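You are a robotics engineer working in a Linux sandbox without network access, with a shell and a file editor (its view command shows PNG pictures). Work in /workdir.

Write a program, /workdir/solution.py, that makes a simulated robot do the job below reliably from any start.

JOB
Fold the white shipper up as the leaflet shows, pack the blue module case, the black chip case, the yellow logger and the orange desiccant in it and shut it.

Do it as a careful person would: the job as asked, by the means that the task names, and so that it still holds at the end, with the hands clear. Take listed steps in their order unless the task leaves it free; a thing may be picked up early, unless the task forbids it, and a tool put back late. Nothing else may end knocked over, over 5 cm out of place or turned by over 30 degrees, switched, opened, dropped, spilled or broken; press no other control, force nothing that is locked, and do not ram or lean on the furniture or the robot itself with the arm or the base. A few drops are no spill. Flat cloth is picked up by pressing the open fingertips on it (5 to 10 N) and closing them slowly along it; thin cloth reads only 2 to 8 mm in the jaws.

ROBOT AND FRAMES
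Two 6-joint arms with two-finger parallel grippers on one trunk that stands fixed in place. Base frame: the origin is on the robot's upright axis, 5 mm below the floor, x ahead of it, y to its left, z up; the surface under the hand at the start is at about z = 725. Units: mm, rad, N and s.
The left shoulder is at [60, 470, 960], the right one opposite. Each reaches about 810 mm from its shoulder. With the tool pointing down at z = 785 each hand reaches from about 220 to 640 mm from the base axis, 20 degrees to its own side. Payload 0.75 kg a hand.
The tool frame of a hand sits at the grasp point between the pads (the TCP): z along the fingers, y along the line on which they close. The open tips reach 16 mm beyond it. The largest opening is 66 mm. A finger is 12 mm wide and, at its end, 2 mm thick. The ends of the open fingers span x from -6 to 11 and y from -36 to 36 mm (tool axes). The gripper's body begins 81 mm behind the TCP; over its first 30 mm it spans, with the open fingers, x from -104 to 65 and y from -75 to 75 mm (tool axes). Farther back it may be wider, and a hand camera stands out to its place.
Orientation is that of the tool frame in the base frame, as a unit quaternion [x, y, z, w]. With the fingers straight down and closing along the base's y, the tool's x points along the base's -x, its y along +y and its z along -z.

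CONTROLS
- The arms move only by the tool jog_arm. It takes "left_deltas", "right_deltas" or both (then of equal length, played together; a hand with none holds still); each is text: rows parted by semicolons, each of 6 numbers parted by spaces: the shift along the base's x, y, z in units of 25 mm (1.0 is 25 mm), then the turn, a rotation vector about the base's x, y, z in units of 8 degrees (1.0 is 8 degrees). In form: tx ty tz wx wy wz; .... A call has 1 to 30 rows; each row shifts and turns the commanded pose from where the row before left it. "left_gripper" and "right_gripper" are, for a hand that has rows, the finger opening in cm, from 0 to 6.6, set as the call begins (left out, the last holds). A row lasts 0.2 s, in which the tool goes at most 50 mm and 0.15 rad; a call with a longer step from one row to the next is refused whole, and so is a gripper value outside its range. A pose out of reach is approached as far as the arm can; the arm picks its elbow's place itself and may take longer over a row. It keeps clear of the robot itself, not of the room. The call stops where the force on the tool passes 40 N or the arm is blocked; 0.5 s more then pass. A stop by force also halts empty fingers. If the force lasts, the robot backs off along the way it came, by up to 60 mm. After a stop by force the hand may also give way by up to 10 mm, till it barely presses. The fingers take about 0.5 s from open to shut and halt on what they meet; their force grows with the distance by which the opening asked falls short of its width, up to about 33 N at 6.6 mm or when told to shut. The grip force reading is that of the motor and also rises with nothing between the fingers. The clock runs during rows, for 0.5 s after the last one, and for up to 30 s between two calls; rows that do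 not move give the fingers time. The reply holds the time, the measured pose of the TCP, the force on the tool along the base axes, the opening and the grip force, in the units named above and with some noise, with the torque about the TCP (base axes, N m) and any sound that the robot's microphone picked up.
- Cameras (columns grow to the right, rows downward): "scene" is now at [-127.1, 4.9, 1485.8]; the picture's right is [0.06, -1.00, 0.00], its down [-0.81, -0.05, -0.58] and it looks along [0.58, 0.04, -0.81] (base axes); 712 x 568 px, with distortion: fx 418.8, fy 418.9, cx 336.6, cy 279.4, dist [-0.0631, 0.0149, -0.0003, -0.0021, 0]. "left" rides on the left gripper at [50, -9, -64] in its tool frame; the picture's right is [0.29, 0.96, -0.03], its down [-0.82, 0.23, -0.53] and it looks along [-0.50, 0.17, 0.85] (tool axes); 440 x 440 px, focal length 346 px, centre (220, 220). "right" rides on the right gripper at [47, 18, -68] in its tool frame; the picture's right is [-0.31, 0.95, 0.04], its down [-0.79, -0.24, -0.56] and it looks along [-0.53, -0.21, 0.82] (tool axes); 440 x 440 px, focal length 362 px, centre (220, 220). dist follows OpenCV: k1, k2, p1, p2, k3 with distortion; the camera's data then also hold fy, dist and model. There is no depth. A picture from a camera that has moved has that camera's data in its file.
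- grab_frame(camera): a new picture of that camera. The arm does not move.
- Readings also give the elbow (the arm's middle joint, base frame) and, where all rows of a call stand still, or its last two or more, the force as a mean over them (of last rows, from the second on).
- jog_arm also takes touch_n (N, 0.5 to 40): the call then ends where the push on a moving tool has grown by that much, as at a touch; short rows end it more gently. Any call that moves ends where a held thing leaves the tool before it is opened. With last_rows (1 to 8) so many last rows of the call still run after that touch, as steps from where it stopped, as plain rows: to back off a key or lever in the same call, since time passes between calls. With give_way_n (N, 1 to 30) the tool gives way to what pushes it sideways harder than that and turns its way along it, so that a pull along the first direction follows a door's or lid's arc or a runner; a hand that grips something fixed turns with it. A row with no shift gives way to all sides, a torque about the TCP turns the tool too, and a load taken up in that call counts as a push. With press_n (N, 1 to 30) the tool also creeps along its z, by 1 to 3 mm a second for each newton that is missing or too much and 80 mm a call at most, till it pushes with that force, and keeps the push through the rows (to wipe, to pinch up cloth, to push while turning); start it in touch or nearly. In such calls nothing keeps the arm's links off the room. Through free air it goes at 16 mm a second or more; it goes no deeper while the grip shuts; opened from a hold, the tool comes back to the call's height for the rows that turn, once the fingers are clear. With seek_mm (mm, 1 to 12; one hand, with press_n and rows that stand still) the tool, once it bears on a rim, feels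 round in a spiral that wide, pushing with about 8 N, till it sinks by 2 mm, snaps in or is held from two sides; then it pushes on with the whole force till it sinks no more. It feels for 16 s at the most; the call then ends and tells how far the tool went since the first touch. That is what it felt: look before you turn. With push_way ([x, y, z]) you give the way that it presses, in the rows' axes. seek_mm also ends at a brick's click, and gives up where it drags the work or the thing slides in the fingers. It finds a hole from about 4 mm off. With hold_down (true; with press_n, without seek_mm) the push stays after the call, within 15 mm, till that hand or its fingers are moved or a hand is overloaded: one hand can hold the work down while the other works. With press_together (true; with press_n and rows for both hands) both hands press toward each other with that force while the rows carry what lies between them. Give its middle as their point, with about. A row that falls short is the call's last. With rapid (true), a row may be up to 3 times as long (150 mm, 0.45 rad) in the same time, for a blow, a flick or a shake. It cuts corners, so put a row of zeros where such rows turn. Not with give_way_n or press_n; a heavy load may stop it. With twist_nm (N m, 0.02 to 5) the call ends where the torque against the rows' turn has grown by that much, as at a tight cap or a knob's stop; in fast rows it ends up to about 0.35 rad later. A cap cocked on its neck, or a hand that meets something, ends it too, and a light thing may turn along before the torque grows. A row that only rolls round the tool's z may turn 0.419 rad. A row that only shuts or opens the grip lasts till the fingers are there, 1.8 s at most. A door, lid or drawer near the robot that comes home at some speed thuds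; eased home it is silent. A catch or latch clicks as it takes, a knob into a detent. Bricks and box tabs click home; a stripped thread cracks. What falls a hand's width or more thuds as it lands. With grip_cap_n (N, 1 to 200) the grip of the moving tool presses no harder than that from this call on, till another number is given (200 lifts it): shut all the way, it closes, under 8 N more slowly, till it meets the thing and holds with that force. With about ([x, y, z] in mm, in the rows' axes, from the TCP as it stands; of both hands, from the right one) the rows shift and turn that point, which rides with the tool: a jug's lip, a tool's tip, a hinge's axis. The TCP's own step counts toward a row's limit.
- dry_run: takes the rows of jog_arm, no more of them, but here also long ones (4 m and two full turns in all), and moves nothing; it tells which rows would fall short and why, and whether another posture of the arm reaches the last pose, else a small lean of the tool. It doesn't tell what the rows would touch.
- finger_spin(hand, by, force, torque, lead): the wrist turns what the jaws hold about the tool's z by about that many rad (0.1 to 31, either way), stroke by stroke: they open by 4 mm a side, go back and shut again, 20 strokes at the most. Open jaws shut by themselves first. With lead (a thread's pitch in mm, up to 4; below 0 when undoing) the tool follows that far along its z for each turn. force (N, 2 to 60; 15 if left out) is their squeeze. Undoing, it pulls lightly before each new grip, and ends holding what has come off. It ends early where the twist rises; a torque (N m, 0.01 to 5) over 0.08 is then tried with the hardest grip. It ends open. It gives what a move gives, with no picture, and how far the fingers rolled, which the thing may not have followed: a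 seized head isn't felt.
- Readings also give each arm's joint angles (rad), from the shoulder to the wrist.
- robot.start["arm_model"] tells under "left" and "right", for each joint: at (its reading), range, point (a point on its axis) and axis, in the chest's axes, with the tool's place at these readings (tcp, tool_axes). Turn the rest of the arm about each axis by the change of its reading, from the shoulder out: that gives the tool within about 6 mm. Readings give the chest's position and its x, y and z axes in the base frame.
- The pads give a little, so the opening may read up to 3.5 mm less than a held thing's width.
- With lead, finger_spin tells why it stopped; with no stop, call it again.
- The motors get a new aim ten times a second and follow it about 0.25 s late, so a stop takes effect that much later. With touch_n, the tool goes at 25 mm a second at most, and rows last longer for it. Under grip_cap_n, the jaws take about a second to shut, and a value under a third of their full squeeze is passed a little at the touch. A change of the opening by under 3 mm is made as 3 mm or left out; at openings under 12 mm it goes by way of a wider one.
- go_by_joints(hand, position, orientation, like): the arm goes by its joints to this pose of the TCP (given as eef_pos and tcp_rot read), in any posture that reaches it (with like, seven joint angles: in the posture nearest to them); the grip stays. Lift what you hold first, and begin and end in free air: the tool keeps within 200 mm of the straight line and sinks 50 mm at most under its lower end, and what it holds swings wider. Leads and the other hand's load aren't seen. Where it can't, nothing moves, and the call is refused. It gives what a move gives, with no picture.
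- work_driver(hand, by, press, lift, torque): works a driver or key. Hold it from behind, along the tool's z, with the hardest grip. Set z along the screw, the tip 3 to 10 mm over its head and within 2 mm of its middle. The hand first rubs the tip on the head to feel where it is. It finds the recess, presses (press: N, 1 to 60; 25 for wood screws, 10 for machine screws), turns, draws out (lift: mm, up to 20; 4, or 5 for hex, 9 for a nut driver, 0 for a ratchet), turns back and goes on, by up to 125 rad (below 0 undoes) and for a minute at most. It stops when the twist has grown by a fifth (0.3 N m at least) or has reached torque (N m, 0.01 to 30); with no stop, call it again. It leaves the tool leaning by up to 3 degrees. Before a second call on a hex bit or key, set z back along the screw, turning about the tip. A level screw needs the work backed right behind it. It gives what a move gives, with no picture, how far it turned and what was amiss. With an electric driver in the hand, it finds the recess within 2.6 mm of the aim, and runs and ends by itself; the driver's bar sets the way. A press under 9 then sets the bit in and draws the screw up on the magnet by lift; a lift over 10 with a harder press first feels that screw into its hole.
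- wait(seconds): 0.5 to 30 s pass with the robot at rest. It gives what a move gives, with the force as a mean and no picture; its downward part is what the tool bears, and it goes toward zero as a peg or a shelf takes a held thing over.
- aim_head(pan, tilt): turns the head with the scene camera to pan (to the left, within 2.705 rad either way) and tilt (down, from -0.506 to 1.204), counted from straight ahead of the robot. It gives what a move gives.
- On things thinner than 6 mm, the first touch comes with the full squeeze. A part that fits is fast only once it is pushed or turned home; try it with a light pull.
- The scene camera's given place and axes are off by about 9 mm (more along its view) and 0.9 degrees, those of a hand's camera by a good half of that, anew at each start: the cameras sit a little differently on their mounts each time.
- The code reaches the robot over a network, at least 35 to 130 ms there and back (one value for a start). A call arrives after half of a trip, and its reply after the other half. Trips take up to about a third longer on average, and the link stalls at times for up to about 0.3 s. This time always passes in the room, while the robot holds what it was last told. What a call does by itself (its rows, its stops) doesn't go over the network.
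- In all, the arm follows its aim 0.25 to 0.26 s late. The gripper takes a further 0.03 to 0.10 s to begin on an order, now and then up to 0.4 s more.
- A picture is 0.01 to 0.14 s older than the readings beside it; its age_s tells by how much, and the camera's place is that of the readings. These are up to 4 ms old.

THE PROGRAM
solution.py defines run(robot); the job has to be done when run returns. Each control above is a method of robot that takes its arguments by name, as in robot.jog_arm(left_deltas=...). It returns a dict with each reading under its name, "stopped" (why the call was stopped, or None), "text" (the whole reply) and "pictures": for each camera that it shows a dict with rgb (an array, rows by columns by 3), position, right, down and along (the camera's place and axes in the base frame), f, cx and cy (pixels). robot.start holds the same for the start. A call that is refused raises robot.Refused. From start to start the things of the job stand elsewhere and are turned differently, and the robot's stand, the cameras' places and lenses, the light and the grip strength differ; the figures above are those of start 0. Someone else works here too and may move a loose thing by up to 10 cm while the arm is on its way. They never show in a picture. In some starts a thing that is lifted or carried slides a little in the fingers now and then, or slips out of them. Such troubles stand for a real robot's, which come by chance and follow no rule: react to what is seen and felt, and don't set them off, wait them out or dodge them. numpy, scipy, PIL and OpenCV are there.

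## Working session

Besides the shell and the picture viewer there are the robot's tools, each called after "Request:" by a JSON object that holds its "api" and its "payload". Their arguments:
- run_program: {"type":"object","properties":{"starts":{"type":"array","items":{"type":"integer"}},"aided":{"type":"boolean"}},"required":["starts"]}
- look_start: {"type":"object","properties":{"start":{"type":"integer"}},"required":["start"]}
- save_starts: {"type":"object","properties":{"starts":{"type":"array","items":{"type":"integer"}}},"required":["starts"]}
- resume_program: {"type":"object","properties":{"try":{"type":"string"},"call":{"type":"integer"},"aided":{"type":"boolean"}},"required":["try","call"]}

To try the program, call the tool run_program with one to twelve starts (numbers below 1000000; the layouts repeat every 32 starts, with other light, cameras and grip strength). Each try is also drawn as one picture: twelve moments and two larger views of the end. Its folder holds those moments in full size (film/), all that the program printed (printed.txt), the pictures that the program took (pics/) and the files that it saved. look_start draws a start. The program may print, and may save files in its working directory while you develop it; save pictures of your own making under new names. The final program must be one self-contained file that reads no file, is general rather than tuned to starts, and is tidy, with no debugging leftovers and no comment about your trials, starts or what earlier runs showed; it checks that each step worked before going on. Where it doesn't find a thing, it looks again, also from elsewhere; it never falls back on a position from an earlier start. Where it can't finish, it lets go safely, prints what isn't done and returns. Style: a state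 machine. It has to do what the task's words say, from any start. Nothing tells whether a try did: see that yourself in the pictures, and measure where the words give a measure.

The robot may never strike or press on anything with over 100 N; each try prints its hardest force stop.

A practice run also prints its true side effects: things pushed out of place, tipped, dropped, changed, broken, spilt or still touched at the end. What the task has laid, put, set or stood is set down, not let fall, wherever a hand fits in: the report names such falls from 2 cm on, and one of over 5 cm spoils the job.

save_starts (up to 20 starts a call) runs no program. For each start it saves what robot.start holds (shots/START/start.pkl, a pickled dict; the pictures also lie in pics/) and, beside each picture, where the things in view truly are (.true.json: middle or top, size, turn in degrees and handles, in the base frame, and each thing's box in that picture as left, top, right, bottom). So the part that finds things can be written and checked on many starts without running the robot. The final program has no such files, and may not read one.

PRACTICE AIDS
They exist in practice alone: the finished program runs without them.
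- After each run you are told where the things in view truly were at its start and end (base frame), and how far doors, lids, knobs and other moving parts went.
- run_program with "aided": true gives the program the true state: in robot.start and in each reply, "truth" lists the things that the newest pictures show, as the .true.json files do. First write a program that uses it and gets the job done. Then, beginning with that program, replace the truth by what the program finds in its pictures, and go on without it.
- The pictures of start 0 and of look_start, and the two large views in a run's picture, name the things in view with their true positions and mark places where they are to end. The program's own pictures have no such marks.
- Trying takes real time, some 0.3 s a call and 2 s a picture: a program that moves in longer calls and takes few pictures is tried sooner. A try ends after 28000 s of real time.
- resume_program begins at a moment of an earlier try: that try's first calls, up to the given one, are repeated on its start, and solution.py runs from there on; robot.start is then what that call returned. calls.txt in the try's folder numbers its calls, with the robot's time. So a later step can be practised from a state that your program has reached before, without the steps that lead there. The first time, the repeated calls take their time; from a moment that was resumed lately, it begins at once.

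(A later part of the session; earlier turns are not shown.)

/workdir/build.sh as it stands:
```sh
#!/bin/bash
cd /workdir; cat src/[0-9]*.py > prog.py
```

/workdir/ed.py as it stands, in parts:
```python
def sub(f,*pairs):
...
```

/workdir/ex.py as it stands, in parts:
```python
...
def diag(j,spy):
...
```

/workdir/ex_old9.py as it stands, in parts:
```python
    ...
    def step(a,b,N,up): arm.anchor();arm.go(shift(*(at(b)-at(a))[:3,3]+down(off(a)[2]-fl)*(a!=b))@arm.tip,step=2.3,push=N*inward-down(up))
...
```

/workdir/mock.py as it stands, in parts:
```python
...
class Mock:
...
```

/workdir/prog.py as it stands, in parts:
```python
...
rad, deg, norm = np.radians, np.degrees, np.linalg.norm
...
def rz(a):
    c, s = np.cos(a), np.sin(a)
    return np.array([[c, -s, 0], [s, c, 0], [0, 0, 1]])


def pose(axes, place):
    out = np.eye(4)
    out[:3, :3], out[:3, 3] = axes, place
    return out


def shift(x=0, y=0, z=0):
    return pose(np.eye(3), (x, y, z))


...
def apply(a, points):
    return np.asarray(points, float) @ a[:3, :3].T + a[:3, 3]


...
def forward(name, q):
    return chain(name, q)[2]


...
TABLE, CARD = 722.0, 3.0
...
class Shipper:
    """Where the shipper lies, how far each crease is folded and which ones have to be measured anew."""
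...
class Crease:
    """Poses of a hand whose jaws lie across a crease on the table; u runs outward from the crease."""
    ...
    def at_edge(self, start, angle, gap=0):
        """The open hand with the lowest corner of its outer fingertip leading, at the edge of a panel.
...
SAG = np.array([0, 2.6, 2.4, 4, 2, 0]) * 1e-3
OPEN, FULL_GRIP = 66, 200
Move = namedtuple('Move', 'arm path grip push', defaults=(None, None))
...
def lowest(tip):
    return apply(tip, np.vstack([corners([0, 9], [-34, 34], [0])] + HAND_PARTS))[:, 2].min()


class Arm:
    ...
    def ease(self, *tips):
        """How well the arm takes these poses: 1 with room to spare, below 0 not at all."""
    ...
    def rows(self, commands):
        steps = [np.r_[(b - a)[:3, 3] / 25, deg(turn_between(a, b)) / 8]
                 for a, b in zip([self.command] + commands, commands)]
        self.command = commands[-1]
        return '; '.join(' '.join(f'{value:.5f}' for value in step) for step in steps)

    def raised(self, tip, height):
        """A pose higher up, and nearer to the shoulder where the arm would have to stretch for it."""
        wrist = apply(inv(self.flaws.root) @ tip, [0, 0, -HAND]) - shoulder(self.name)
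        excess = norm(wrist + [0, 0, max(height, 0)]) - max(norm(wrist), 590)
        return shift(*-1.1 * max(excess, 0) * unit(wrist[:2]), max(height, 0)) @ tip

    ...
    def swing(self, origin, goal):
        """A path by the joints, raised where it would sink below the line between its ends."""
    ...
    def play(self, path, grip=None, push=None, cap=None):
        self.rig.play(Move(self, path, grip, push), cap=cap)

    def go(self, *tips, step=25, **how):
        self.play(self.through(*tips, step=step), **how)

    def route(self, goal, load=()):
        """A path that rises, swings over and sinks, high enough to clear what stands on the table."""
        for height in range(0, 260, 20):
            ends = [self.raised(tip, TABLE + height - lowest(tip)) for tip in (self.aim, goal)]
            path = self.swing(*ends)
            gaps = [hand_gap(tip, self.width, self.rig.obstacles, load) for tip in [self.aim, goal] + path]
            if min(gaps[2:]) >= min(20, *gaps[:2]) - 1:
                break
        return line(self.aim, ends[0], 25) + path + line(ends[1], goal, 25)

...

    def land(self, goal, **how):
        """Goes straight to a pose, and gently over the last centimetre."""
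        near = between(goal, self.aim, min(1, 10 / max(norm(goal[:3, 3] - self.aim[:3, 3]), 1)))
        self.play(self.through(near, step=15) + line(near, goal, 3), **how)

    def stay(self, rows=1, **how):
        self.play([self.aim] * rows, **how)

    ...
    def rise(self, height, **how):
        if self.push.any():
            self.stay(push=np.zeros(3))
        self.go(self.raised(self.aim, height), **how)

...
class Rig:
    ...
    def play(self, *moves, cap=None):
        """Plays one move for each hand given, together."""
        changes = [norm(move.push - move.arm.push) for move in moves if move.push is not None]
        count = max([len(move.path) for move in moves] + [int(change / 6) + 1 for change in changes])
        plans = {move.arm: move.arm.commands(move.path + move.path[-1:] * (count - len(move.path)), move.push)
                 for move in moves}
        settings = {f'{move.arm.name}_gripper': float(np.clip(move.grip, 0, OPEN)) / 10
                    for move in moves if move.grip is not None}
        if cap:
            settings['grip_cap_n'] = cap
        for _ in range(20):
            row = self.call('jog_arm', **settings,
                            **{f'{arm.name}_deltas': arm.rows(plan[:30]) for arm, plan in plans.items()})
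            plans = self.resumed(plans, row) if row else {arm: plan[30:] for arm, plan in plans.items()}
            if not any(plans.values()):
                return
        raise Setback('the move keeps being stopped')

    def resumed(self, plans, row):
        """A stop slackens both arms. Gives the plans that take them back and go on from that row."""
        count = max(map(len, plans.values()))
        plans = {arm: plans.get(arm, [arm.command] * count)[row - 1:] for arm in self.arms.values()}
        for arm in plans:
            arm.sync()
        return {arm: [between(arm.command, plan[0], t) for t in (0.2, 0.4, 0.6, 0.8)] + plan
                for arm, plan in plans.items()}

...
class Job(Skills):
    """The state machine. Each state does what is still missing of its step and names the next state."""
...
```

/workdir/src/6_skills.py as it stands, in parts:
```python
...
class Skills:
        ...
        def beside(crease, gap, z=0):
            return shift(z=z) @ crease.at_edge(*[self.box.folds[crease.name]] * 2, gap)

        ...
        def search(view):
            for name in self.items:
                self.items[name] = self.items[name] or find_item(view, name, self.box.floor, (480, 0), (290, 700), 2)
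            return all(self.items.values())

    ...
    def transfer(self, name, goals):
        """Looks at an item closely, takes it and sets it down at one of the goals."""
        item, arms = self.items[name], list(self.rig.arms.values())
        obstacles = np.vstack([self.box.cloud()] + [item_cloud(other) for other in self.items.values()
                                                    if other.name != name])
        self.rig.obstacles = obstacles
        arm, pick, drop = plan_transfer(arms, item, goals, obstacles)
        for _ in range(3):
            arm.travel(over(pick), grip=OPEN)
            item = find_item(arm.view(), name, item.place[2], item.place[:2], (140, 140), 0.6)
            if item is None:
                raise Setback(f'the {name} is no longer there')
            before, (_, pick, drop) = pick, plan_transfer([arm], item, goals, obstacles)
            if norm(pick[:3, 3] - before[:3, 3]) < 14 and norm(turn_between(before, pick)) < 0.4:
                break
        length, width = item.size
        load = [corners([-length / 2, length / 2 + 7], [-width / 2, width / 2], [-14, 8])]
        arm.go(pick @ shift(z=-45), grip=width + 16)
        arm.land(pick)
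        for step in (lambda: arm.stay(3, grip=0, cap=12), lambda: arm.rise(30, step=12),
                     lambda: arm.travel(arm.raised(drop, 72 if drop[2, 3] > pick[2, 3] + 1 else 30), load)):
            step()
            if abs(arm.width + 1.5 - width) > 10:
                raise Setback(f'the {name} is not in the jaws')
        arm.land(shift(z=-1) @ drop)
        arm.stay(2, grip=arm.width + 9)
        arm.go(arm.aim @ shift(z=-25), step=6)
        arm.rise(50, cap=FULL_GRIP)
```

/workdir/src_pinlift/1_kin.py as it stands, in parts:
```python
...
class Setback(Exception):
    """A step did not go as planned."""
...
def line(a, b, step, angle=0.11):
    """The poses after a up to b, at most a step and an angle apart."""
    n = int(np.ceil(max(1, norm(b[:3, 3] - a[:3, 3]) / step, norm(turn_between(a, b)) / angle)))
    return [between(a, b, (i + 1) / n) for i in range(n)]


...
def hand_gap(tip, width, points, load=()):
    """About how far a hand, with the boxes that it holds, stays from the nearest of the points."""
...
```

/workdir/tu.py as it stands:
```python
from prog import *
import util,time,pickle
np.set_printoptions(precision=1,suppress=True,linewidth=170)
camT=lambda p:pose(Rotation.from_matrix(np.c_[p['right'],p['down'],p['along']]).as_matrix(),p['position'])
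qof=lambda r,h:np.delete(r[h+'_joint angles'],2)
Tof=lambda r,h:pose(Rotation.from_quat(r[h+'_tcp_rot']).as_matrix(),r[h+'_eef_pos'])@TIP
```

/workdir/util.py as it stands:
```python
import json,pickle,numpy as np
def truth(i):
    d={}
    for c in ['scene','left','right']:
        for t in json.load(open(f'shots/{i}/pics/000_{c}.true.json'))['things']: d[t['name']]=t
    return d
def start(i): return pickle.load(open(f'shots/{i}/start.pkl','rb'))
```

```bash
cd /workdir && sed -n 95,231p src/2_model.py; cat sol.sh o.sh; cat harness.py
```

```text
def first_card(folds, eye, points):
    """How far beyond each point a ray from the eye first meets card."""
    poses, nearest = panel_poses(folds), np.full(points.shape[:-1], np.inf)
    for name, p in PANELS.items():
        start = apply(inv(poses[name]), eye)
        rays = (points - eye) @ poses[name][:3, :3]
        t = (CARD / 2 - start[2]) / (rays[..., 2] + 1e-9)
        hit = (t > 0) & within(p.outline, start + t[..., None] * rays)
        nearest = np.where(hit, np.minimum(nearest, t), nearest)
    return (nearest - 1) * norm(points - eye, axis=-1)


Edges = namedtuple('Edges', 'place across step breadth panel flat', defaults=(None, None))


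def shipper_edges(folds, eye, focal, only):
    """The borders that show from an eye: steps from card to table, or dark cuts before card."""
    chosen = np.isin(RIM[0], [NAMES.index(name) for name in only])
    panel, flat, normal, cut = (column[chosen] for column in RIM)
    place, normal = folded(folds, panel, flat), folded(folds, panel, normal, 0)
    up = folded(folds, panel, flat * 0 + [0, 0, 1], 0)
    sight = unit(eye - place)
    pixel = norm(eye - place, axis=1) / focal
    facing, tilt = (normal * sight).sum(1), (up * sight).sum(1)
    across = unit(normal * np.abs(tilt)[:, None] - up * (facing * np.sign(tilt))[:, None])
    wide = 2 + 2 * pixel[:, None]
    here, inner, near, outer = first_card(folds, eye, np.array(
        [place, place - wide * across, place + 2 * across, place + (1 + wide) * across]))
    lit = (up[:, 2] * np.sign(tilt) > 0.4) | (tilt > 0.3)
    dark = cut & (facing > 0.3) & (place[:, 2] > 6) & (np.isfinite(inner + near + outer) | ~lit)
    step = np.isfinite(inner) & np.isinf(near) & np.isinf(outer) & lit & ~dark
    keep = (here > -3) & (step | dark)
    flat[:, 2] += step * np.sign(tilt) * CARD / 2
    breadth = np.where(step, 1, 1.3 + facing * CARD / 2 / pixel)
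    return Edges(*(column[keep] for column in (folded(folds, panel, flat), across, step, breadth, panel, flat)))


def finger_edges(eye):
    """The outline of the open fingertips as the hand's own camera sees it."""
    borders = np.array([[(14, 45.3, -25), (9.05, 34, 0)], [(9.05, 33, 0), (-1, 33, 0)],
                        [(-1, 33, 0), (-7.7, 34.7, -20)]])
    place, across = [], []
    for s in (1, -1):
        for a, b in borders * [1, s, 1]:
            place.append(np.linspace(a, b, 8)[1:-1])
            across.append(s * unit(np.cross(b - a, place[-1] - eye)))
    return Edges(np.vstack(place), np.vstack(across), np.ones(36, bool), np.ones(36))


class Shipper:
    """Where the shipper lies, how far each crease is folded and which ones have to be measured anew."""

    def __init__(self, frame):
        self.frame, self.folds, self.loose = frame, dict.fromkeys(NAMES, 0), {}
        self.sense, self.floor = np.sign(np.linalg.det(frame)), frame[2, 3]

    def expect(self, folds):
        """Notes that creases may now stand anywhere between where they were and the angles given."""
        for name, angle in folds.items():
            ends = [end + margin for end in (self.folds[name], angle) for margin in (-15, 15)]
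            ends += self.loose.get(name, ())
            self.folds[name], self.loose[name] = angle, (max(min(ends), -60 if 'ear' in name else -2), max(ends))

    def at(self, place, lean, toward, heading, aside=0):
        """A hand's pose in the base frame, set off along its jaws from the place given."""
        return self.put(tool(place, lean, toward, heading) @ shift(y=aside))

    def put(self, local):
        return self.frame @ local @ np.diag([1, self.sense, 1, 1])

    def way(self, *vector):
        return self.frame[:3, :3] @ vector

    def square_at(self, x, y):
        return pose(np.diag([1, self.sense, 1]), [x, y * self.sense, self.floor])

    def cloud(self):
        return apply(self.frame, folded(self.folds, *RIM[:2]))


class Crease:
    """Poses of a hand whose jaws lie across a crease on the table; u runs outward from the crease."""

    def __init__(self, box, name, along, lean, heading):
        panel = PANELS[name]
        self.box, self.name, self.lean, self.out = box, name, lean, rz(rad(panel.out))[:, 0]
        self.axis = np.cross(self.out, [0, 0, 1])
        self.point = np.r_[panel.hinge, 0] + along * np.abs(self.axis)
        self.axes = tool(0, lean, heading, heading)[:3, :3]
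        edge = PANELS['inner wall'] if name == 'wall top' else panel
        self.length = ((edge.outline - panel.hinge) @ self.out[:2]).max()

    def at(self, u, z, roll=0, outward=0):
        rolled = turn(rad(roll) * self.axis)
        place = self.point + u * self.out + [0, 0, z] + outward * rolled @ self.out
        return self.box.put(pose(rolled @ self.axes, place))

    def slope(self):
        """How steeply the edge stands at least. From the head, 30 degrees can look like 55."""
        angle = self.box.folds[self.name]
        return angle if angle > 70 else min(angle, 30)

    def at_edge(self, start, angle, gap=0):
        """The open hand with the lowest corner of its outer fingertip leading, at the edge of a panel.

        The fingertip stands on the table while the panel is at `start`, and rises with it to `angle`.
        At first the hand rolls with it, so that the inner fingertip keeps the card behind the crease down."""
        height = self.length * (sin(angle) - sin(start))
        slew = -np.clip(self.lean, -11, 11) * np.sign(self.axes[:, 0] @ self.axis)
        axes = turn(rad(min(1.15 * height - 5, 3)) * self.axis) @ rz(rad(slew)) @ self.axes
        corner = [4 + 5 * np.sign(self.lean), OPEN / 2 * np.sign(axes[:, 1] @ self.out), 0]
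        place = self.point + (self.length * cos(angle) + CARD / 2 * sin(angle) + gap) * self.out + [0, 0, height]
        return self.box.put(pose(axes, place - axes @ corner))

    def push(self, force, angle=0):
        """A push on the edge, along the panel but for what it takes to bend the crease."""
        across = min(9 * angle, 80 + 3 * angle) / self.length
        inward, upward = force * cos(angle) + across * sin(angle), across * cos(angle) - force * sin(angle)
        return self.box.way(*-inward * self.out[:2], upward)

    def place(self, tip):
        local = apply(inv(self.box.frame), tip[:3, 3]) - self.point
        return local @ self.out, local[2]


def on_lid(y, wall, lid, flap=None):
    """A point on the middle line of the outer face of the lid or, with a third angle, of its flap."""
    poses = panel_poses({'back wall': wall, 'lid': lid, 'flap': flap})
    return apply(poses['lid' if flap is None else 'flap'], [0, y, 0])


def on_inner_wall(wall, roll):
    """The place (u, z) from the front crease of a point on the outer face of the inner wall."""
    poses = panel_poses({'front wall': wall, 'wall top': roll / 2, 'inner wall': roll / 2})
    _, y, z = apply(poses['inner wall'], [0, -178.5, 0])
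    return -86.6 - y, z

#!/bin/bash
# sol.sh "first,last,src,tries,ex.fn" : write the dev solution.py
cd /workdir; ./build.sh; printf "import sys; sys.path.insert(0,'/workdir')\nimport harness,ex\nrun=harness.make($1)\n" > solution.py
#!/bin/bash
# o.sh [pattern] : out.txt of the newest run(s), compacted
cd /workdir/runs; p=${1:-$(ls | tail -1 | cut -c1-3)}
for d in $p*; do echo; echo -n "== $d"; sed -e "s/stopped in row/row/g; s/; the commanded pose is now the measured one//g; s/stops so far.*//g; s/the force on the tool//g" -e 's/ (the readings are.*//' -e 's/^  look / L/' -e 's/ 1\.00//' -e 's/ call / /' -e "s/[()']//g" $d/out.txt | cut -c1-190 | awk '/^[0-9]/{printf "\n%s:",$0;next}{printf " |%s",$0}'; done; echo
"""dev harness: logs estimates against the truth, pickles the state before each step"""
import sys,prog,pickle,traceback,time,os
from prog import *
np.set_printoptions(precision=1,suppress=True,linewidth=170)
ORDER=['survey','clear','square','sides','ears','front_wall','lock','wings','back_wall','square','pack','shut']
ab=lambda n:''.join(w[0] for w in n.split())
class Spy:
    def __init__(s,robot,n):
        s.r=robot;s.start=robot.start;s.Refused=robot.Refused;s.n=n;s.tr={};s.now={};s.clock=0;s.log=[];s.job=None;s.out=open('out.txt','w');s.pics=0;s.peek=()
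    def say(s,*a): print(*a,file=s.out,flush=True)
    def __getattr__(s,k):
        def f(**kw):
            try: r=getattr(s.r,k)(**kw)
            except s.Refused as e: s.say('  REFUSED',str(e)[:150]);raise
            s.n+=1;s.clock=r.get('clock',s.clock);s.last=r
            if k=='grab_frame':
                s.now={t['name'].replace('white shipper','').strip():t for t in r.get('truth') or []};s.tr.update(s.now);s.pics+=1
            else:
                x=[l for l in r['text'].split('\n') if not l.startswith(('left_','right_','chest','head','clock','stops so')) and 'joints allow' not in l]
                if x: s.say('  !!',s.n,str(x)[:170])
                for a in s.job.rig.arms.values():
                    if a.name+'_deltas' in kw: s.log.append(dict(n=s.n,h=a.name,asked=backward(a.name,a.command@TIP),target=a.target,q=np.delete(r[a.name+'_joint angles'],2),drift=a.drift,push=a.push,F=r[a.name+'_ft_force'],M=r[a.name+'_moment'],w=r[a.name+'_gripper_width'],rows=kw[a.name+'_deltas'].count(';')+1,flaws=a.flaws,B=s.job.box and s.job.box.frame,where=[(f.name,f.lineno) for f in traceback.extract_stack() if f.filename.endswith('prog.py')]))
            if k=='jog_arm' and s.peek and any(f.name in s.peek for f in traceback.extract_stack()[-6:]):
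                h=s.peek[0];h={'F':s.job.front.name,'K':s.job.back.name}.get(h,h);g=s.grab_frame(camera=h);a=g['pictures'][h]['rgb']
                cv2.imwrite(f'p{s.n:03d}k.png',a[::-1,::-1,::-1] if h!='scene' else a[130:430,200:500,::-1]);s.say('  pk',s.n,*['%.0f'%s.now[tname(n,s.job.box.sense)]['now'] if tname(n,s.job.box.sense) in s.now else '-' for n in s.peek if n in NAMES])
            return r
        return f
def tname(n,sense):
    n=n.replace('far','right' if sense>0 else 'left').replace('near','left' if sense>0 else 'right').replace('wing','lid wing')
    return 'lid flap' if n=='flap' else n
def watch(spy):
    look,fi=Skills.look,prog.find_item
    def look2(j):
        loose=[n for n in NAMES if n in j.box.loose];before=pickle.loads(pickle.dumps(j.box));sc=j.rig.scene;V=[];j.rig.scene=lambda:V.append(sc()) or V[-1];share=0
        try: return look(j)
        finally:
            del j.rig.scene;b=j.box;v=V[-1];share=np.divide(*v.support(inv(v.camera)@b.frame,b.folds));t=spy.now.get('');T={n:spy.now[tname(n,b.sense)]['now'] for n in NAMES if tname(n,b.sense) in spy.now}
            if t and not hasattr(j,'bias'): j.bias=b.frame[:2,3]-t['centre'][:2]
            u=v.pixels(apply(inv(v.camera)@b.frame,[0,50,30])).astype(int);cv2.imwrite(f'p{spy.n:03d}.png',v.rgb[max(0,u[1]-110):u[1]+100,max(0,u[0]-150):u[0]+150,::-1])
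            pickle.dump((v,before,T,t,getattr(j,'bias',0)),open(f'look{spy.n:03d}.pkl','wb'))
            e=b.frame[:2,3]-t['centre'][:2]-j.bias if t else np.zeros(2);show=[n for n in NAMES if n in loose or abs(T.get(n,b.folds[n])-b.folds[n])>8]
            if loose or norm(e)>4 or share<.78: spy.say('  look',spy.n,*['%.2f'%share]*int(share<.85),*([e] if norm(e)>4 else []),*[f"{ab(n)}={b.folds[n]:.0f}"+(f"/{T[n]:.0f}" if n in T else '') for n in show])
    def fi2(v,name,floor,mid,span,scale):
        it=fi(v,name,floor,mid,span,scale);t=spy.now.get(name)
        if scale<1:
            cv2.imwrite(f'p{spy.n:03d}h.png',v.rgb[::-1,::-1,::-1]);pickle.dump((v,name,floor,mid,span,scale,t),open(f'item{spy.n:03d}.pkl','wb'))
        if it is None or scale<1 and t and (norm(it.place[:2]-t['centre'][:2])>6 or np.abs(it.size-t['size'][:2]).max()>6): spy.say('  item',spy.n,name[:5],*([None] if it is None else [it.place[:2].round()]+(['err',it.place[:2]-t['centre'][:2],round((it.yaw-t['yaw']+90)%180-90),it.size-t['size'][:2]] if t else [it.size])))
        return it
    Skills.look,prog.find_item=look2,fi2
def make(src=None,last=None,tries=1,then=None,peek=()):
    """src='run/state' to resume; last=state before which to stop"""
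    def run(robot):
        j,n=pickle.load(open(f'/workdir/runs/{src}.pkl','rb')) if src else (None,0)
        spy=Spy(robot,n);watch(spy);spy.peek=peek
        if j is None: j=Job(spy)
        spy.job=j;j.rig.robot=spy;left=[tries]
        for a in j.rig.arms.values():
            q=a.q
            if a.name+'_joint angles' in robot.start: a.read(robot.start)
            if np.abs(q-a.q).max()>.02: spy.say('resync',a.name);a.target=a.q;a.sync()
        def told(text):
            tb=sys.exc_info()[2];left[0]-=1
            spy.say('  SETBACK',spy.n,text.partition(': ')[2][:100],[(f.name,f.lineno) for f in traceback.extract_tb(tb)][1:4])
            for c in ('scene','left','right'): cv2.imwrite(f'p{spy.n:03d}x{c[0]}.png',j.rig.picture(c)['rgb'][...,::-1])
        prog.print=told
        try:
            while left[0]>0:
                j.rig.robot=None;pickle.dump((j,spy.n),open(f'{spy.n}.pkl','wb'));j.rig.robot=spy;spy.say(spy.n,j.state)
                if j.state in (None,last): then and then(j,spy);break
                j.advance()
        except Exception: spy.say(traceback.format_exc()[-500:])
        pickle.dump(spy.log,open('log.pkl','wb'))
    return run
```

```bash
cd /workdir && cat mock.py; sed -n 1,94p src/2_model.py
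```

```text
"""offline kinematic check: mock.py first last [starts...]"""
from tu import *
import prog,sys,traceback,harness
from multiprocessing import Pool
class Refused(Exception): pass
def edgepts(P): return np.vstack([np.linspace(a,b,5) for a,b in itertools.combinations(P,2)])
class Mock:
    Refused=Refused
    def __init__(s,i): s.start=util.start(i);s.T={h:Tof(s.start,h)@inv(TIP) for h in SIDE};s.w=dict.fromkeys(SIDE,66);s.worst={};s.rows=0;s.held=0
    def note(s,k,v):
        if v<s.worst.get(k,(1e9,))[0]: s.worst[k]=(round(v,2 if abs(v)<1 else None),[f.lineno for f in traceback.extract_stack() if f.filename.endswith('prog.py')][:2])
    def reply(s):
        r=dict(text='',stopped=None)
        for h,a in s.job.rig.arms.items(): r.update({h+'_joint angles':np.insert(a.target,2,0),h+'_gripper_width':s.w[h],h+'_eef_pos':s.T[h][:3,3],h+'_tcp_rot':Rotation.from_matrix(s.T[h][:3,:3]).as_quat()})
        return r
    def go_by_joints(s,**k): return s.reply()
    def wait(s,seconds): s.rows+=seconds*5;return s.reply()
    def jog_arm(s,**k):
        for h in SIDE:
            if h+'_gripper' in k: s.w[h]=max(k[h+'_gripper']*10,s.held if k.get('grip_cap_n')==12 else 0)
            if h+'_deltas' in k:
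                R=np.array([r.split() for r in k[h+'_deltas'].split(';')],float);s.note('row',min(1-norm(R[:,:3],axis=1).max()/2,1-rad(norm(R[:,3:],axis=1).max()*8)/.15))
        s.rows+=len(R)+3;return s.reply()
def one(i):
    m=Mock(i%32);j=m.job=Job(m);t=util.truth(i%32);w=t['white shipper'];rng=np.random.default_rng(i);z=w['centre'][2]-1.5;out=[]
    B=pose(rz(rad(w['yaw'])),[*w['centre'][:2],z]);B=B@np.diag([np.sign(B[0,0]),1,1,1])
    I={n:Item(n,np.r_[t[n]['centre'][:2],z],t[n]['yaw'],np.array(t[n]['size'][:2])) for n in ITEMS}
    fl={h:Flaws(joints=rad(rng.normal(0,[1,.4,.3,3,1.2,1.8]))) for h in SIDE}
    m.aim_head=lambda **k:m.reply();j.rig.scene=lambda:None;prog.search_shipper=lambda *a:0;prog.lid_is_down=lambda *a:1;prog.find_blank=lambda v:B;prog.find_camera=lambda *a:0;prog.find_fingers=lambda *a:0;prog.calibrate=lambda *a:(fl,np.eye(4),B,25);j.rig.clicks=2
    for a in j.rig.arms.values(): a.view=lambda **k:None
    def fi(v,n,*a): m.held=I[n].size[1]*(a[-1]<1);return I[n]
    prog.shows_at=lambda *a:True;prog.find_item=fi;prog.is_bare=lambda v,p,h:all(np.abs(item_cloud(it)-p)[:,:2].max(1).min()>h+8 for it in I.values())
    def look(): j.box.loose={};j.rig.obstacles=j.box.cloud();m.held=0;return 0
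    j.look=look;tr=j.transfer;play=j.rig.play
    def transfer(n,g,*a):
        r=tr(n,g,*a);I[n]=I[n]._replace(place=g[0][:3,3],yaw=0);m.held=0
        if len(g)>1: out.append(n[:3])
        return r
    j.transfer=transfer
    def play2(*moves,cap=None):
        A=j.rig.arms;P={h:[a.aim] for h,a in A.items()};P.update({v.arm.name:v.path for v in moves});play(*moves,cap=cap)
        for k in range(0,max(map(len,P.values())),2):
            T={h:p[min(k,len(p)-1)] for h,p in P.items()}
            if norm(T['left'][:3,3]-T['right'][:3,3])<350: m.note('arms',hand_gap(T['left'],m.w['left'],apply(T['right'],np.vstack([edgepts(p) for p in hand_parts(m.w['right'])]))))
            for v in moves:
                h=v.arm.name;q=v.arm.joints(T[h]);H=np.vstack([apply(x,np.vstack(HAND_PARTS)) for x in (T[h],forward(h,q))])
                m.note('body',np.maximum(H[:,0]-197,H[:,2]-870).min());m.note('q5',q[4]);m.note('q3',q[2]);m.note('lim',min(*(HIGH-q),*(q-LOW)))
    j.rig.play=play2
    try:
        while (n:=j.state): j.state=getattr(j,n)();out+=["%d,%d"%tuple(j.place[:2,3])]*(n=="survey")
    except Setback as e: out.append(('SETBACK',n,str(e),[f.lineno for f in traceback.extract_tb(e.__traceback__) if f.filename.endswith('prog.py')][:4]))
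    except Exception: out.append(traceback.format_exc()[-400:])
    lim=dict(row=.03,arms=5,body=-2,q5=.12,q3=.5,lim=0)
    return ' '.join(map(str,[i,*out,*[f'{k}:{v[0]}@{v[1]}'.replace(' ','') for k,v in m.worst.items() if v[0]<lim[k]]]))
if __name__=='__main__':
    with Pool(2) as p:
        for o in p.imap(one,list(map(int,sys.argv[1:])) or range(32)): print(o,flush=True)
# ---------------------------------------------------------------- the shipper
# Its frame lies on the table under the middle of the bottom, with y toward the lid and x away
# from the robot. Where the lid lies to the right the frame is a mirror image and the hands swap.

TABLE, CARD = 722.0, 3.0
Panel = namedtuple('Panel', 'parent hinge out outline')


def make_panels():
    """Each panel's parent, a point of its crease, the azimuth in which it lies and its outline."""
    def whole(half):
        return np.array(half + [(-x, y) for x, y in half[::-1]], float)

    panels = {
        'bottom': Panel(None, (0, 0), 0, whole([(101.5, -86.6), (101.5, 86.5)])),
        'front wall': Panel('bottom', (0, -86.6), -90, whole([(103, -135.6), (103, -86.6)])),
        'wall top': Panel('front wall', (0, -135.6), -90, whole([(99, -142.5), (99, -135.6)])),
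        'inner wall': Panel('wall top', (0, -142.5), -90, whole([(96, -190.2), (99, -142.5)])),
        'back wall': Panel('bottom', (0, 86.5), 90, whole([(101, 86.5), (101, 135.7)])),
        'lid': Panel('back wall', (0, 135.7), 90, whole([(97, 135.7), (97, 298.5)])),
        'flap': Panel('lid', (0, 298.5), 90, whole([(92.2, 298.5), (80.7, 338.9)]))}
    for end, s in (('far', 1), ('near', -1)):
        side = end + ' side'
        for name, parent, hinge, out, outline in (
                ('side', 'bottom', (101.5, 0), 90 - 90 * s,
                 [(101.5, -83.2), (150.4, -83.2), (150.4, 83.2), (101.5, 83.2)]),
                ('front ear', side, (0, -83.2), -90,
                 [(104.7, -83.2), (104.7, -143.7), (138.7, -143.7), (148.5, -124), (148.5, -83.2)]),
                ('back ear', side, (0, 83.2), 90,
                 [(148.5, 83.2), (148.5, 119), (138.5, 138.7), (104.7, 138.7), (104.7, 83.2)]),
                ('wing', 'lid', (97, 0), 90 - 90 * s,
                 [(97, 138), (108.1, 143.9), (120.3, 155.2), (130.3, 170.5), (138, 186.4),
                  (138.2, 275.4), (97, 291.8)]),
                ('tab', 'inner wall', (0, -190.2), -90,
                 [(40, -193.2), (72, -193.2), (73, -190.2), (39, -190.2)])):
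            panels[f'{end} {name}'] = Panel(parent, (s * hinge[0], hinge[1]), out,
                                            (np.array(outline) * [s, 1])[::s])
    return panels


PANELS = make_panels()
NAMES = list(PANELS)


def hanging_on(creases):
    """The panels that move with any of these creases."""
    moving = []
    for name, p in PANELS.items():
        if name in creases or p.parent in moving:
            moving.append(name)
    return moving


def panel_poses(folds):
    """Where each panel is, for the given angles of the creases."""
    poses = {None: np.eye(4)}
    for name, p in PANELS.items():
        poses[name] = poses[p.parent]
        if folds.get(name):
            axes = rz(rad(p.out)) @ ry(-rad(folds[name])) @ rz(-rad(p.out))
            hinge = np.r_[p.hinge, CARD / 2]
            poses[name] = poses[name] @ pose(axes, hinge - axes @ hinge)
    return poses


def within(outline, points):
    """Which points lie in a convex, anticlockwise outline."""
    along = np.roll(outline, -1, 0) - outline
    outward = np.c_[along[:, 1], -along[:, 0]]
    return (points[..., :2] @ outward.T <= (outline * outward).sum(1)).all(-1)


def make_rim(spacing=5):
    """Points along the panels' borders: panel number, place, outward normal, whether it is a cut."""
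    rows = []
    for k, p in enumerate(PANELS.values()):
        for a, b in zip(p.outline, np.roll(p.outline, -1, 0)):
            n, t = int(norm(b - a) / spacing), unit(b - a)
            rows += [(k, np.r_[a + (b - a) * i / n, CARD / 2], (t[1], -t[0], 0)) for i in range(1, n)]
    panel, place, normal = map(np.array, zip(*rows))
    cut = ~np.any([within(p.outline, place + normal) for p in PANELS.values()], 0)
    return panel, place, normal, cut


RIM = make_rim()


def folded(folds, panel, points, weight=1):
    """Points (or, with weight 0, directions) of the flat blank as they lie in the folded one."""
    poses = panel_poses(folds)
    stack = np.array([poses[name] for name in NAMES])[panel]
    return np.einsum('nij,nj->ni', stack[:, :3, :3], points) + weight * stack[:, :3, 3]
```

```bash
cd /workdir && export OMP_NUM_THREADS=1 OPENBLAS_NUM_THREADS=1 && cat > t9.py <<'E'
from tu import *
import prog,mock
for i in (3,29):
    m=mock.Mock(i);j=m.job=Job(m);t=util.truth(i);w=t['white shipper'];z=w['centre'][2]-1.5
    B=pose(rz(rad(w['yaw'])),[*w['centre'][:2],z]);B=B@np.diag([np.sign(B[0,0]),1,1,1])
    j.box=Shipper(B);j.back,j.front=list(j.rig.arms.values())[::int(j.box.sense)]
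    print(i,w['centre'],w['yaw'])
    for arm,name in ((j.front,'wall top'),(j.back,'flap')):
        for along in (0,25,-25,56,-56):
            print(name,along,[round(arm.ease(*[shift(z=z)@Crease(j.box,name,along,lean,180).at_edge(0,0,5) for z in (0,60)]),1) for lean in (0,12,-12,24,-24,36,-36)],apply(B,[along,-190 if name!='flap' else 339,0]).round())
E
python3 t9.py; grep -n "HAND_PARTS\|def hand_parts" -A6 src/1_kin.py | head -40
```

```text
3 [371.0, -73.0, 730.0] 35.0
wall top 0 [1, 1, 1, np.float64(0.3), 1, np.float64(-0.4), np.float64(-1.1)] [ 480. -229.  728.]
wall top 25 [1, 1, 1, np.float64(0.6), np.float64(0.3), np.float64(-0.6), -9] [ 500. -214.  728.]
wall top -25 [1, 1, 1, np.float64(0.1), 1, np.float64(-0.6), np.float64(0.5)] [ 460. -243.  728.]
wall top 56 [1, 1, 1, np.float64(0.9), -9, np.float64(-0.5), -9] [ 526. -197.  728.]
wall top -56 [1, 1, 1, np.float64(-0.2), 1, np.float64(-0.5), 1] [ 434. -261.  728.]
flap 0 [np.float64(-6.3), np.float64(-7.2), np.float64(-5.2), np.float64(-8.0), np.float64(-4.4), np.float64(-8.5), np.float64(-3.3)] [177. 205. 728.]
flap 25 [np.float64(-5.4), np.float64(-5.5), np.float64(-4.9), np.float64(-6.6), np.float64(-3.2), np.float64(-7.8), np.float64(-1.3)] [197. 219. 728.]
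flap -25 [np.float64(-6.3), np.float64(-7.5), np.float64(-5.6), np.float64(-9.1), np.float64(-4.7), np.float64(-10.5), np.float64(-4.0)] [156. 190. 728.]
flap 56 [np.float64(-3.0), np.float64(-3.4), np.float64(-2.4), np.float64(-4.4), np.float64(-0.6), np.float64(-5.5), 1] [222. 237. 728.]
flap -56 [np.float64(-6.3), np.float64(-7.5), np.float64(-6.2), np.float64(-9.1), np.float64(-5.8), np.float64(-10.9), np.float64(-5.6)] [131. 173. 728.]
29 [366.0, -42.0, 730.0] 36.0
wall top 0 [1, 1, 1, np.float64(0.5), np.float64(0.8), np.float64(-0.4), -9] [ 478. -196.  728.]
wall top 25 [1, 1, 1, np.float64(0.7), np.float64(-1.0), np.float64(-0.5), -9] [ 498. -181.  728.]
wall top -25 [1, 1, 1, np.float64(0.2), 1, np.float64(-0.4), np.float64(-0.4)] [ 457. -210.  728.]
wall top 56 [1, 1, np.float64(0.2), 1, -9, np.float64(-0.3), -9] [ 523. -163.  728.]
wall top -56 [1, 1, 1, np.float64(-0.1), 1, np.float64(-0.5), 1] [ 432. -229.  728.]
flap 0 [np.float64(-6.3), np.float64(-7.5), np.float64(-5.4), np.float64(-8.9), np.float64(-4.4), np.float64(-9.3), np.float64(-4.0)] [167. 232. 728.]
flap 25 [np.float64(-6.3), np.float64(-6.1), np.float64(-5.2), np.float64(-6.8), np.float64(-4.2), np.float64(-8.3), np.float64(-2.3)] [187. 247. 728.]
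flap -25 [np.float64(-6.3), np.float64(-7.5), np.float64(-5.6), np.float64(-9.1), np.float64(-5.7), np.float64(-10.9), np.float64(-4.1)] [147. 218. 728.]
flap 56 [np.float64(-3.8), np.float64(-4.2), np.float64(-3.4), np.float64(-5.4), np.float64(-1.7), np.float64(-6.2), np.float64(0.2)] [212. 265. 728.]
flap -56 [np.float64(-6.3), np.float64(-7.5), np.float64(-6.2), np.float64(-9.1), np.float64(-6.3), np.float64(-10.9), np.float64(-6.4)] [121. 199. 728.]
113:HAND_PARTS = [corners([-38, 16], [-75, 75], [-115, -88]), corners([15, 65], [-28, 28], [-110, -78]),
114-              corners([-42, 25], [-25, 25], [-236, -100]), corners([-106, -40], [-25, 25], [-165, -110])]
115-PLATFORM = [corners([120, 176], [y, y + 150], [795, 835]) for y in range(-600, 600, 150)]
116-Flaws = namedtuple('Flaws', 'root joints seat', defaults=(np.eye(4), np.zeros(6), np.eye(4)))
117-
118-
119-def shoulder(name):
--
166:def hand_parts(width):
167-    """The corners of convex pieces that enclose a hand, the fingers first."""
168:    return [(FINGER + [0, width / 2, 0]) * [1, s, 1] for s in (1, -1)] + HAND_PARTS
169-
170-
171-def padded(part, by):
172-    return (part[:, None] + corners(*[[-by, by]] * 3)).reshape(-1, 3)
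173-
174-
--
180:    boxes = [np.maximum(part.min(0) - p, p - part.max(0)).max(1) for part in [*HAND_PARTS, *load]]
181-    return np.min([fingers, *boxes])
182-
```

```bash
cd /workdir && export OMP_NUM_THREADS=1 OPENBLAS_NUM_THREADS=1 && cat ed.py | head -20 && python3 - <<'E'
from ed import sub
sub(6,"else (0, 12, -12, 24, -24, 36):","else (0, 12, -12, 24, -24, 36, -36):",
"crease.at_edge(start, start, 5) for z","crease.at_edge(start, start, 7) for z",
"beside(crease, 5, 60)","beside(crease, 7, 60)","arm.land(beside(crease, 5))","arm.land(beside(crease, 7))",
"(arm.tip - arm.aim)[2, 3]), 0.7),","(arm.tip - arm.aim)[2, 3]), 0.8),")
E
./build.sh; python3 mock.py 3 29 | cut -c1-170; grep -h "left the tool" runs/*/out.txt | sed 's/^ *!! [0-9]* //' | cut -c1-170 | sed 's/[0-9]\+/N/g' | sort | uniq -c | sort -rn | head
```

```text
def sub(f,*pairs):
    p='/workdir/src/'+[x for x in __import__('os').listdir('/workdir/src') if x.startswith(str(f))][0] if isinstance(f,int) else f
    s=open(p).read()
    for a,b in zip(pairs[::2],pairs[1::2]):
        if isinstance(a,tuple):
            assert s.count(a[0])==1,(s.count(a[0]),a[0]);i=s.index(a[0]);k=s.index(a[1],i+1) if a[1] else len(s);s=s[:i]+b+s[k:]
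        else:
            assert s.count(a)==1,(s.count(a),a);s=s.replace(a,b)
    open(p,'w').write(s)
3 419,-57 yel ora body:-3@[1503,1491]
29 419,-57 bla
      9 ['stopped in row N (right hand): the held thing left the tool; the commanded pose is now the measured one']
      6 ['stopped in row N (left hand): the held thing left the tool; the commanded pose is now the measured one']
      1 ['stopped (right hand): the held thing left the tool; the commanded pose is now the measured one']
      1   SETBACK N stopped in row N (left hand): the held thing left the tool; the commanded pose is now the  [('lock', N), ('go', N), ('play', N)]
      1   SETBACK N stopped (right hand): the held thing left the tool; the commanded pose is now the measured one [('lock', N), ('go', N), ('play', N)]
      1   !! stopped in row N (right hand): the held thing left the tool; the commanded pose is now the measured one []
      1   !! stopped in row N (left hand): the held thing left the tool; the commanded pose is now the measured one []
```

```bash
cd /workdir && ls runs/104_start5 | grep -v "pkl\|png" ; tail -12 runs/104_start5/out.txt | cut -c1-200; sed -n '535,560p' runs/104_start5/calls.txt | cut -c1-120; python3 - <<'E'
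import util
t=util.truth(5)
for n,v in t.items():
    if 'shipper' not in n: print(n,{k:v[k] for k in v if k not in('box','name')})
E
```

```text
calls.txt
film
out.txt
pics
printed.txt
solution.py
  look 473 f=69/71
476 back_wall
  look 492 bw=13/13 l=0/-1
  look 503 bw=23 l=7 f=69/61
503 clear
503 square
  look 514 l=7/-2 f=69/61 ns=93
514 pack
  item 518 blue  [330. 445.] err [-7.1 -1. ] 1 [0.1 2.2]
  item 545 black [451. 431.] err [-7.3  1.1] 0 [-1.3  4.1]
  !! 563 ['stopped in row 10 (right hand): the held thing left the tool; the commanded pose is now the measured one']
  SETBACK 566 the yellow logger is not in the jaws [('pack', 1654), ('transfer', 1311)]
535 1302.2 s jog_arm
536 1303.7 s jog_arm
537 1308.4 s jog_arm
538 1311.0 s jog_arm
539 1312.4 s jog_arm
540 1314.3 s jog_arm
541 1315.5 s jog_arm
542 1320.8 s jog_arm
543 1320.9 s grab_frame
544 1323.8 s jog_arm
545 1323.9 s grab_frame
546 1325.8 s jog_arm
547 1328.1 s jog_arm
548 1330.3 s jog_arm
549 1331.8 s jog_arm
550 1337.9 s jog_arm
551 1340.5 s jog_arm
552 1342.0 s jog_arm
553 1343.8 s jog_arm
554 1345.0 s jog_arm
555 1350.1 s jog_arm
556 1350.2 s grab_frame
557 1353.7 s jog_arm
558 1353.8 s grab_frame
559 1355.5 s jog_arm
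560 1357.8 s jog_arm
blue module case {'centre': [337.0, 446.0, 734.0], 'size': [101.0, 38.0, 18.0], 'yaw': -40.0, 'tilt': 0, 'foot_top_z': [725.0, 743.0]}
black chip case {'centre': [534.0, 261.0, 733.0], 'size': [59.0, 49.0, 17.0], 'yaw': 125.0, 'tilt': 0, 'foot_top_z': [725.0, 742.0]}
yellow logger {'centre': [494.0, -440.0, 734.0], 'size': [77.0, 40.0, 18.0], 'yaw': -24.0, 'tilt': 0, 'foot_top_z': [725.0, 742.0]}
orange desiccant {'centre': [401.0, -312.0, 735.0], 'size': [49.0, 49.0, 20.0], 'yaw': -64.0, 'tilt': 0, 'foot_top_z': [725.0, 745.0]}
```

```bash
cd /workdir && python3 - <<'E'
import pickle,prog,numpy as np
from prog import *
np.set_printoptions(precision=1,suppress=True,linewidth=170)
import glob
for r in ['104_start5','091_start3','091_start39','087_start2']:
    L=pickle.load(open(f'runs/{r}/log.pkl','rb'))
    print(r,' '.join(f"{e['n']}:{e['w']:.1f}" for e in L if any(w[0]=='transfer' for w in e['where']) and e['w']<53))
L=pickle.load(open(f'runs/104_start5/log.pkl','rb'))
for e in L:
    if 559<=e['n']<=566: print(e['n'],e['h'],e['rows'],(e['flaws'].root@forward(e['h'],e['q']+e['flaws'].joints))[:3,3],e['w'],np.array(e['F']))
E
```

```text
104_start5 64:48.0 65:48.0 66:48.0 67:48.0 77:48.4 78:48.4 79:48.4 80:48.4 521:37.8 522:37.8 523:37.8 524:37.8 525:37.8 526:46.8 527:46.8 528:46.8 535:48.4 536:48.8 537:48.4 538:48.4 548:49.5 549:49.5 550:49.5 551:49.5 561:39.8 562:39.8 563:13.7 566:0.0
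091_start3 65:40.5 66:40.5 67:40.5 68:40.5 69:49.5 70:49.5 71:49.5 524:40.5 525:40.5 526:40.5 527:40.5 528:49.5 529:49.5 530:49.5 537:45.1 538:45.1 539:45.1 540:45.1 550:45.1 551:45.1 552:45.1 553:45.1 563:40.5 564:40.5 565:40.5 566:40.5 567:49.5 568:49.5 569:49.5
091_start39 531:36.3 532:36.3 533:36.3 534:36.3 535:45.3 536:45.3 537:45.3 544:47.1 545:47.1 546:47.1 547:47.1 557:43.8 558:43.8 559:43.8 560:43.8 561:52.8 562:52.8 563:52.8 570:37.5 571:37.5 572:37.5 573:37.5 574:46.5 575:46.5 576:46.5
087_start2 64:39.1 65:39.1 66:39.1 67:39.1 68:47.9 69:47.9 70:47.9 77:38.0 78:38.0 79:38.0 80:38.0 81:47.1 82:47.1 83:47.1 483:39.1 484:39.1 485:39.1 486:39.1 487:47.9 488:47.9 489:47.9 497:44.1 498:44.1 499:44.1 500:44.1 511:50.5 512:50.5 513:50.5 514:50.5 525:38.0 526:38.0 527:38.0 528:38.0 529:47.1 530:47.1 531:47.1
559 right 5 [ 497.6 -441.7  776.8] 58.1 [-5.9 -0.2  1.9]
560 right 8 [ 496.1 -441.   730.7] 58.1 [ 1.6 -0.7  2.8]
561 right 4 [ 495.5 -441.1  729.4] 39.8 [-2.6 -0.9  3.8]
562 right 4 [ 492.6 -442.6  758.2] 39.8 [ 1.1 -0.5 -5.1]
563 right 18 [ 526.  -208.1  806.9] 13.7 [-5.  -1.7  0.9]
566 left 13 [328.5 520.8 989.2] 65.9 [6.2 0.9 1.5]
566 right 13 [440.2 -25.4 805.8] 0.0 [0.3 0.6 1. ]
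```

```bash
cd /workdir && python3 - <<'E'
import util,collections
c=collections.Counter();S={}
for i in range(32):
    for n,v in util.truth(i).items():
        if 'shipper' not in n: c[n]+=1;S.setdefault(n,[]).append(v.get('centre',[0,0,0])+v.get('size',[0,0,0]))
import numpy as np
for n in c: print(n,c[n],np.min(S[n],0),np.max(S[n],0))
import cv2
a=[util.start(i)['pictures']['scene']['rgb'][60:480] for i in (5,22)]
cv2.imwrite('v/a.png',cv2.resize(np.hstack(a),None,fx=.8,fy=.8,interpolation=cv2.INTER_AREA)[...,::-1])
E
```

```text
blue module case 32 [ 283. -509.  718.   93.   35.   16.] [681. 472. 738. 108.  41.  18.]
black chip case 32 [ 249. -550.  719.   54.   44.   17.] [675. 477. 738.  63.  52.  19.]
yellow logger 32 [ 257. -498.  719.   72.   38.   17.] [619. 516. 738.  82.  43.  19.]
orange desiccant 32 [ 252. -411.  720.   44.   44.   18.] [606. 514. 738.  51.  51.  21.]
```

View /workdir/v/a.png

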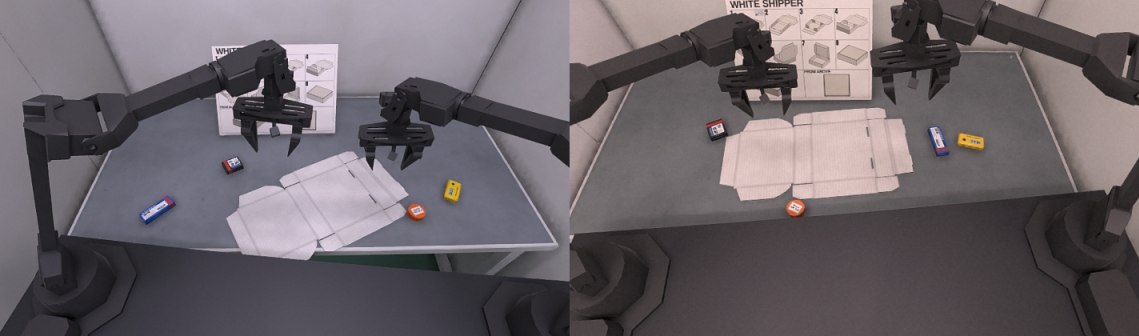

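```bash
cd /workdir && export OMP_NUM_THREADS=1 OPENBLAS_NUM_THREADS=1 && sed -n 175,182p src/1_kin.py && grep -n "^def line" -A8 src/1_kin.py && python3 - <<'E'
from ed import sub
sub(4,("    def route(self, goal, load=()):","    def land("),'''    def route(self, goal):
        """A path that rises, swings over and sinks, high enough to clear what stands on the table."""
        for height in range(0, 260, 20):
            ends = [self.raised(tip, TABLE + height - lowest(tip)) for tip in (self.aim, goal)]
            path = self.swing(*ends)
            gaps = [hand_gap(tip, self.width, self.rig.obstacles) for tip in [self.aim, goal] + path]
            if min(gaps[2:]) >= min(20, *gaps[:2]) - 1:
                break
        return line(self.aim, ends[0], 25) + path + line(ends[1], goal, 25)

    def travel(self, goal, **how):
        self.play(self.route(goal) + [goal], **how)

    def carry(self, goal, load):
        """Takes a load to above a pose, and no higher than the things in the way call for."""
        path = [self.aim] + self.swing(self.aim, goal)
        needs = [next((z for z in range(20, 260, 5)
                       if hand_gap(self.raised(tip, z), self.width, self.rig.obstacles, load) > 16), 260) for tip in path]
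        needs = ndimage.maximum_filter1d(needs, 3)
        heights = np.minimum(np.maximum.accumulate(needs), np.maximum.accumulate(needs[::-1])[::-1])
        self.go(*map(self.raised, path, heights), step=38)

''',
"""        slid = re.search(r'row (\\d+).*left the tool', trouble)
        if trouble and not slid:
            raise Setback(trouble)
        return slid and int(slid[1])
""","""        if trouble and 'left the tool' not in trouble:
            raise Setback(trouble)
        return trouble and int([*re.findall(r'row (\\d+)', trouble), MOST_ROWS][0])
""",
"arm.rows(plan[:30])","arm.rows(plan[:MOST_ROWS])","plan[30:]","plan[MOST_ROWS:]",
"OPEN, FULL_GRIP = 66, 200","OPEN, FULL_GRIP, MOST_ROWS = 66, 200, 30",
"[arm.command] * count)[row - 1:]","[arm.command] * count)[min(row, count) - 1:]")
sub(6,("        for step in (lambda: arm.stay(3, grip=0, cap=12)","            step()"),
"""        for step in (lambda: arm.stay(3, grip=0, cap=20), lambda: arm.rise(8, step=4),
                     lambda: arm.carry(shift(z=8) @ drop, load)):
""")
sub(4,"range(20, 260, 5)","range(12, 260, 5)")
sub('mock.py',"k.get('grip_cap_n')==12","k.get('grip_cap_n')==20")
E
head -22 src/1_kin.py; ./build.sh; python3 mock.py 3 5 10 | cut -c1-170; ./sol.sh "'104_start5/514',None,3"
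```

```text
def hand_gap(tip, width, points, load=()):
    """About how far a hand, with the boxes that it holds, stays from the nearest of the points."""
    p = apply(inv(tip), points)
    x, y, z = p[:, 0], np.abs(p[:, 1]) - width / 2, p[:, 2]
    fingers = np.max([z, -88 - z, -y, 0.9 * y + 0.41 * z - 1, x + 0.19 * z - 9, 0.35 * z - 0.93 * x - 1], 0)
    boxes = [np.maximum(part.min(0) - p, p - part.max(0)).max(1) for part in [*HAND_PARTS, *load]]
    return np.min([fingers, *boxes])

82:def line(a, b, step, angle=0.11):
83-    """The poses after a up to b, at most a step and an angle apart."""
84-    n = int(np.ceil(max(1, norm(b[:3, 3] - a[:3, 3]) / step, norm(turn_between(a, b)) / angle)))
85-    return [between(a, b, (i + 1) / n) for i in range(n)]
86-
87-
88-def ramp(a, b, step):
89-    """The values after a up to b, at most a step apart."""
90-    n = max(1, int(np.ceil(np.max(np.abs(np.subtract(b, a))) / step)))
"""Folds the white shipper, packs four things into it and shuts it.

Lengths are in mm. Angles of folds and of the hand's lean are in degrees, joint angles in rad.
"""
import itertools
import re
from collections import namedtuple
from contextlib import suppress
from copy import copy

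import cv2
import numpy as np
from scipy.ndimage import map_coordinates
from scipy.optimize import brentq, least_squares
from scipy.spatial.transform import Rotation

rad, deg, norm = np.radians, np.degrees, np.linalg.norm


class Setback(Exception):
    """A step did not go as planned."""

3 419,-57 =g[0][:3,3],yaw=0);m.held=0
  File "/workdir/prog.py", line 1341, in transfer
    step()
    ~~~~^^
  File "/workdir/prog.py", line 1340, in <lambda>
    lambda: arm.carry(shift(z=8) @ drop, load)):
            ~~~~~~~~~^^^^^^^^^^^^^^^^^^^^^^^^^
  File "/workdir/prog.py", line 884, in carry
    needs = ndimage.maximum_filter1d(needs, 3)
            ^^^^^^^
NameError: name 'ndimage' is not defined

5 419,-57 =g[0][:3,3],yaw=0);m.held=0
  File "/workdir/prog.py", line 1341, in transfer
    step()
    ~~~~^^
  File "/workdir/prog.py", line 1340, in <lambda>
    lambda: arm.carry(shift(z=8) @ drop, load)):
            ~~~~~~~~~^^^^^^^^^^^^^^^^^^^^^^^^^
  File "/workdir/prog.py", line 884, in carry
    needs = ndimage.maximum_filter1d(needs, 3)
            ^^^^^^^
NameError: name 'ndimage' is not defined

10 419,57 =g[0][:3,3],yaw=0);m.held=0
  File "/workdir/prog.py", line 1341, in transfer
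    step()
    ~~~~^^
  File "/workdir/prog.py", line 1340, in <lambda>
    lambda: arm.carry(shift(z=8) @ drop, load)):
            ~~~~~~~~~^^^^^^^^^^^^^^^^^^^^^^^^^
  File "/workdir/prog.py", line 884, in carry
    needs = ndimage.maximum_filter1d(needs, 3)
            ^^^^^^^
NameError: name 'ndimage' is not defined
```

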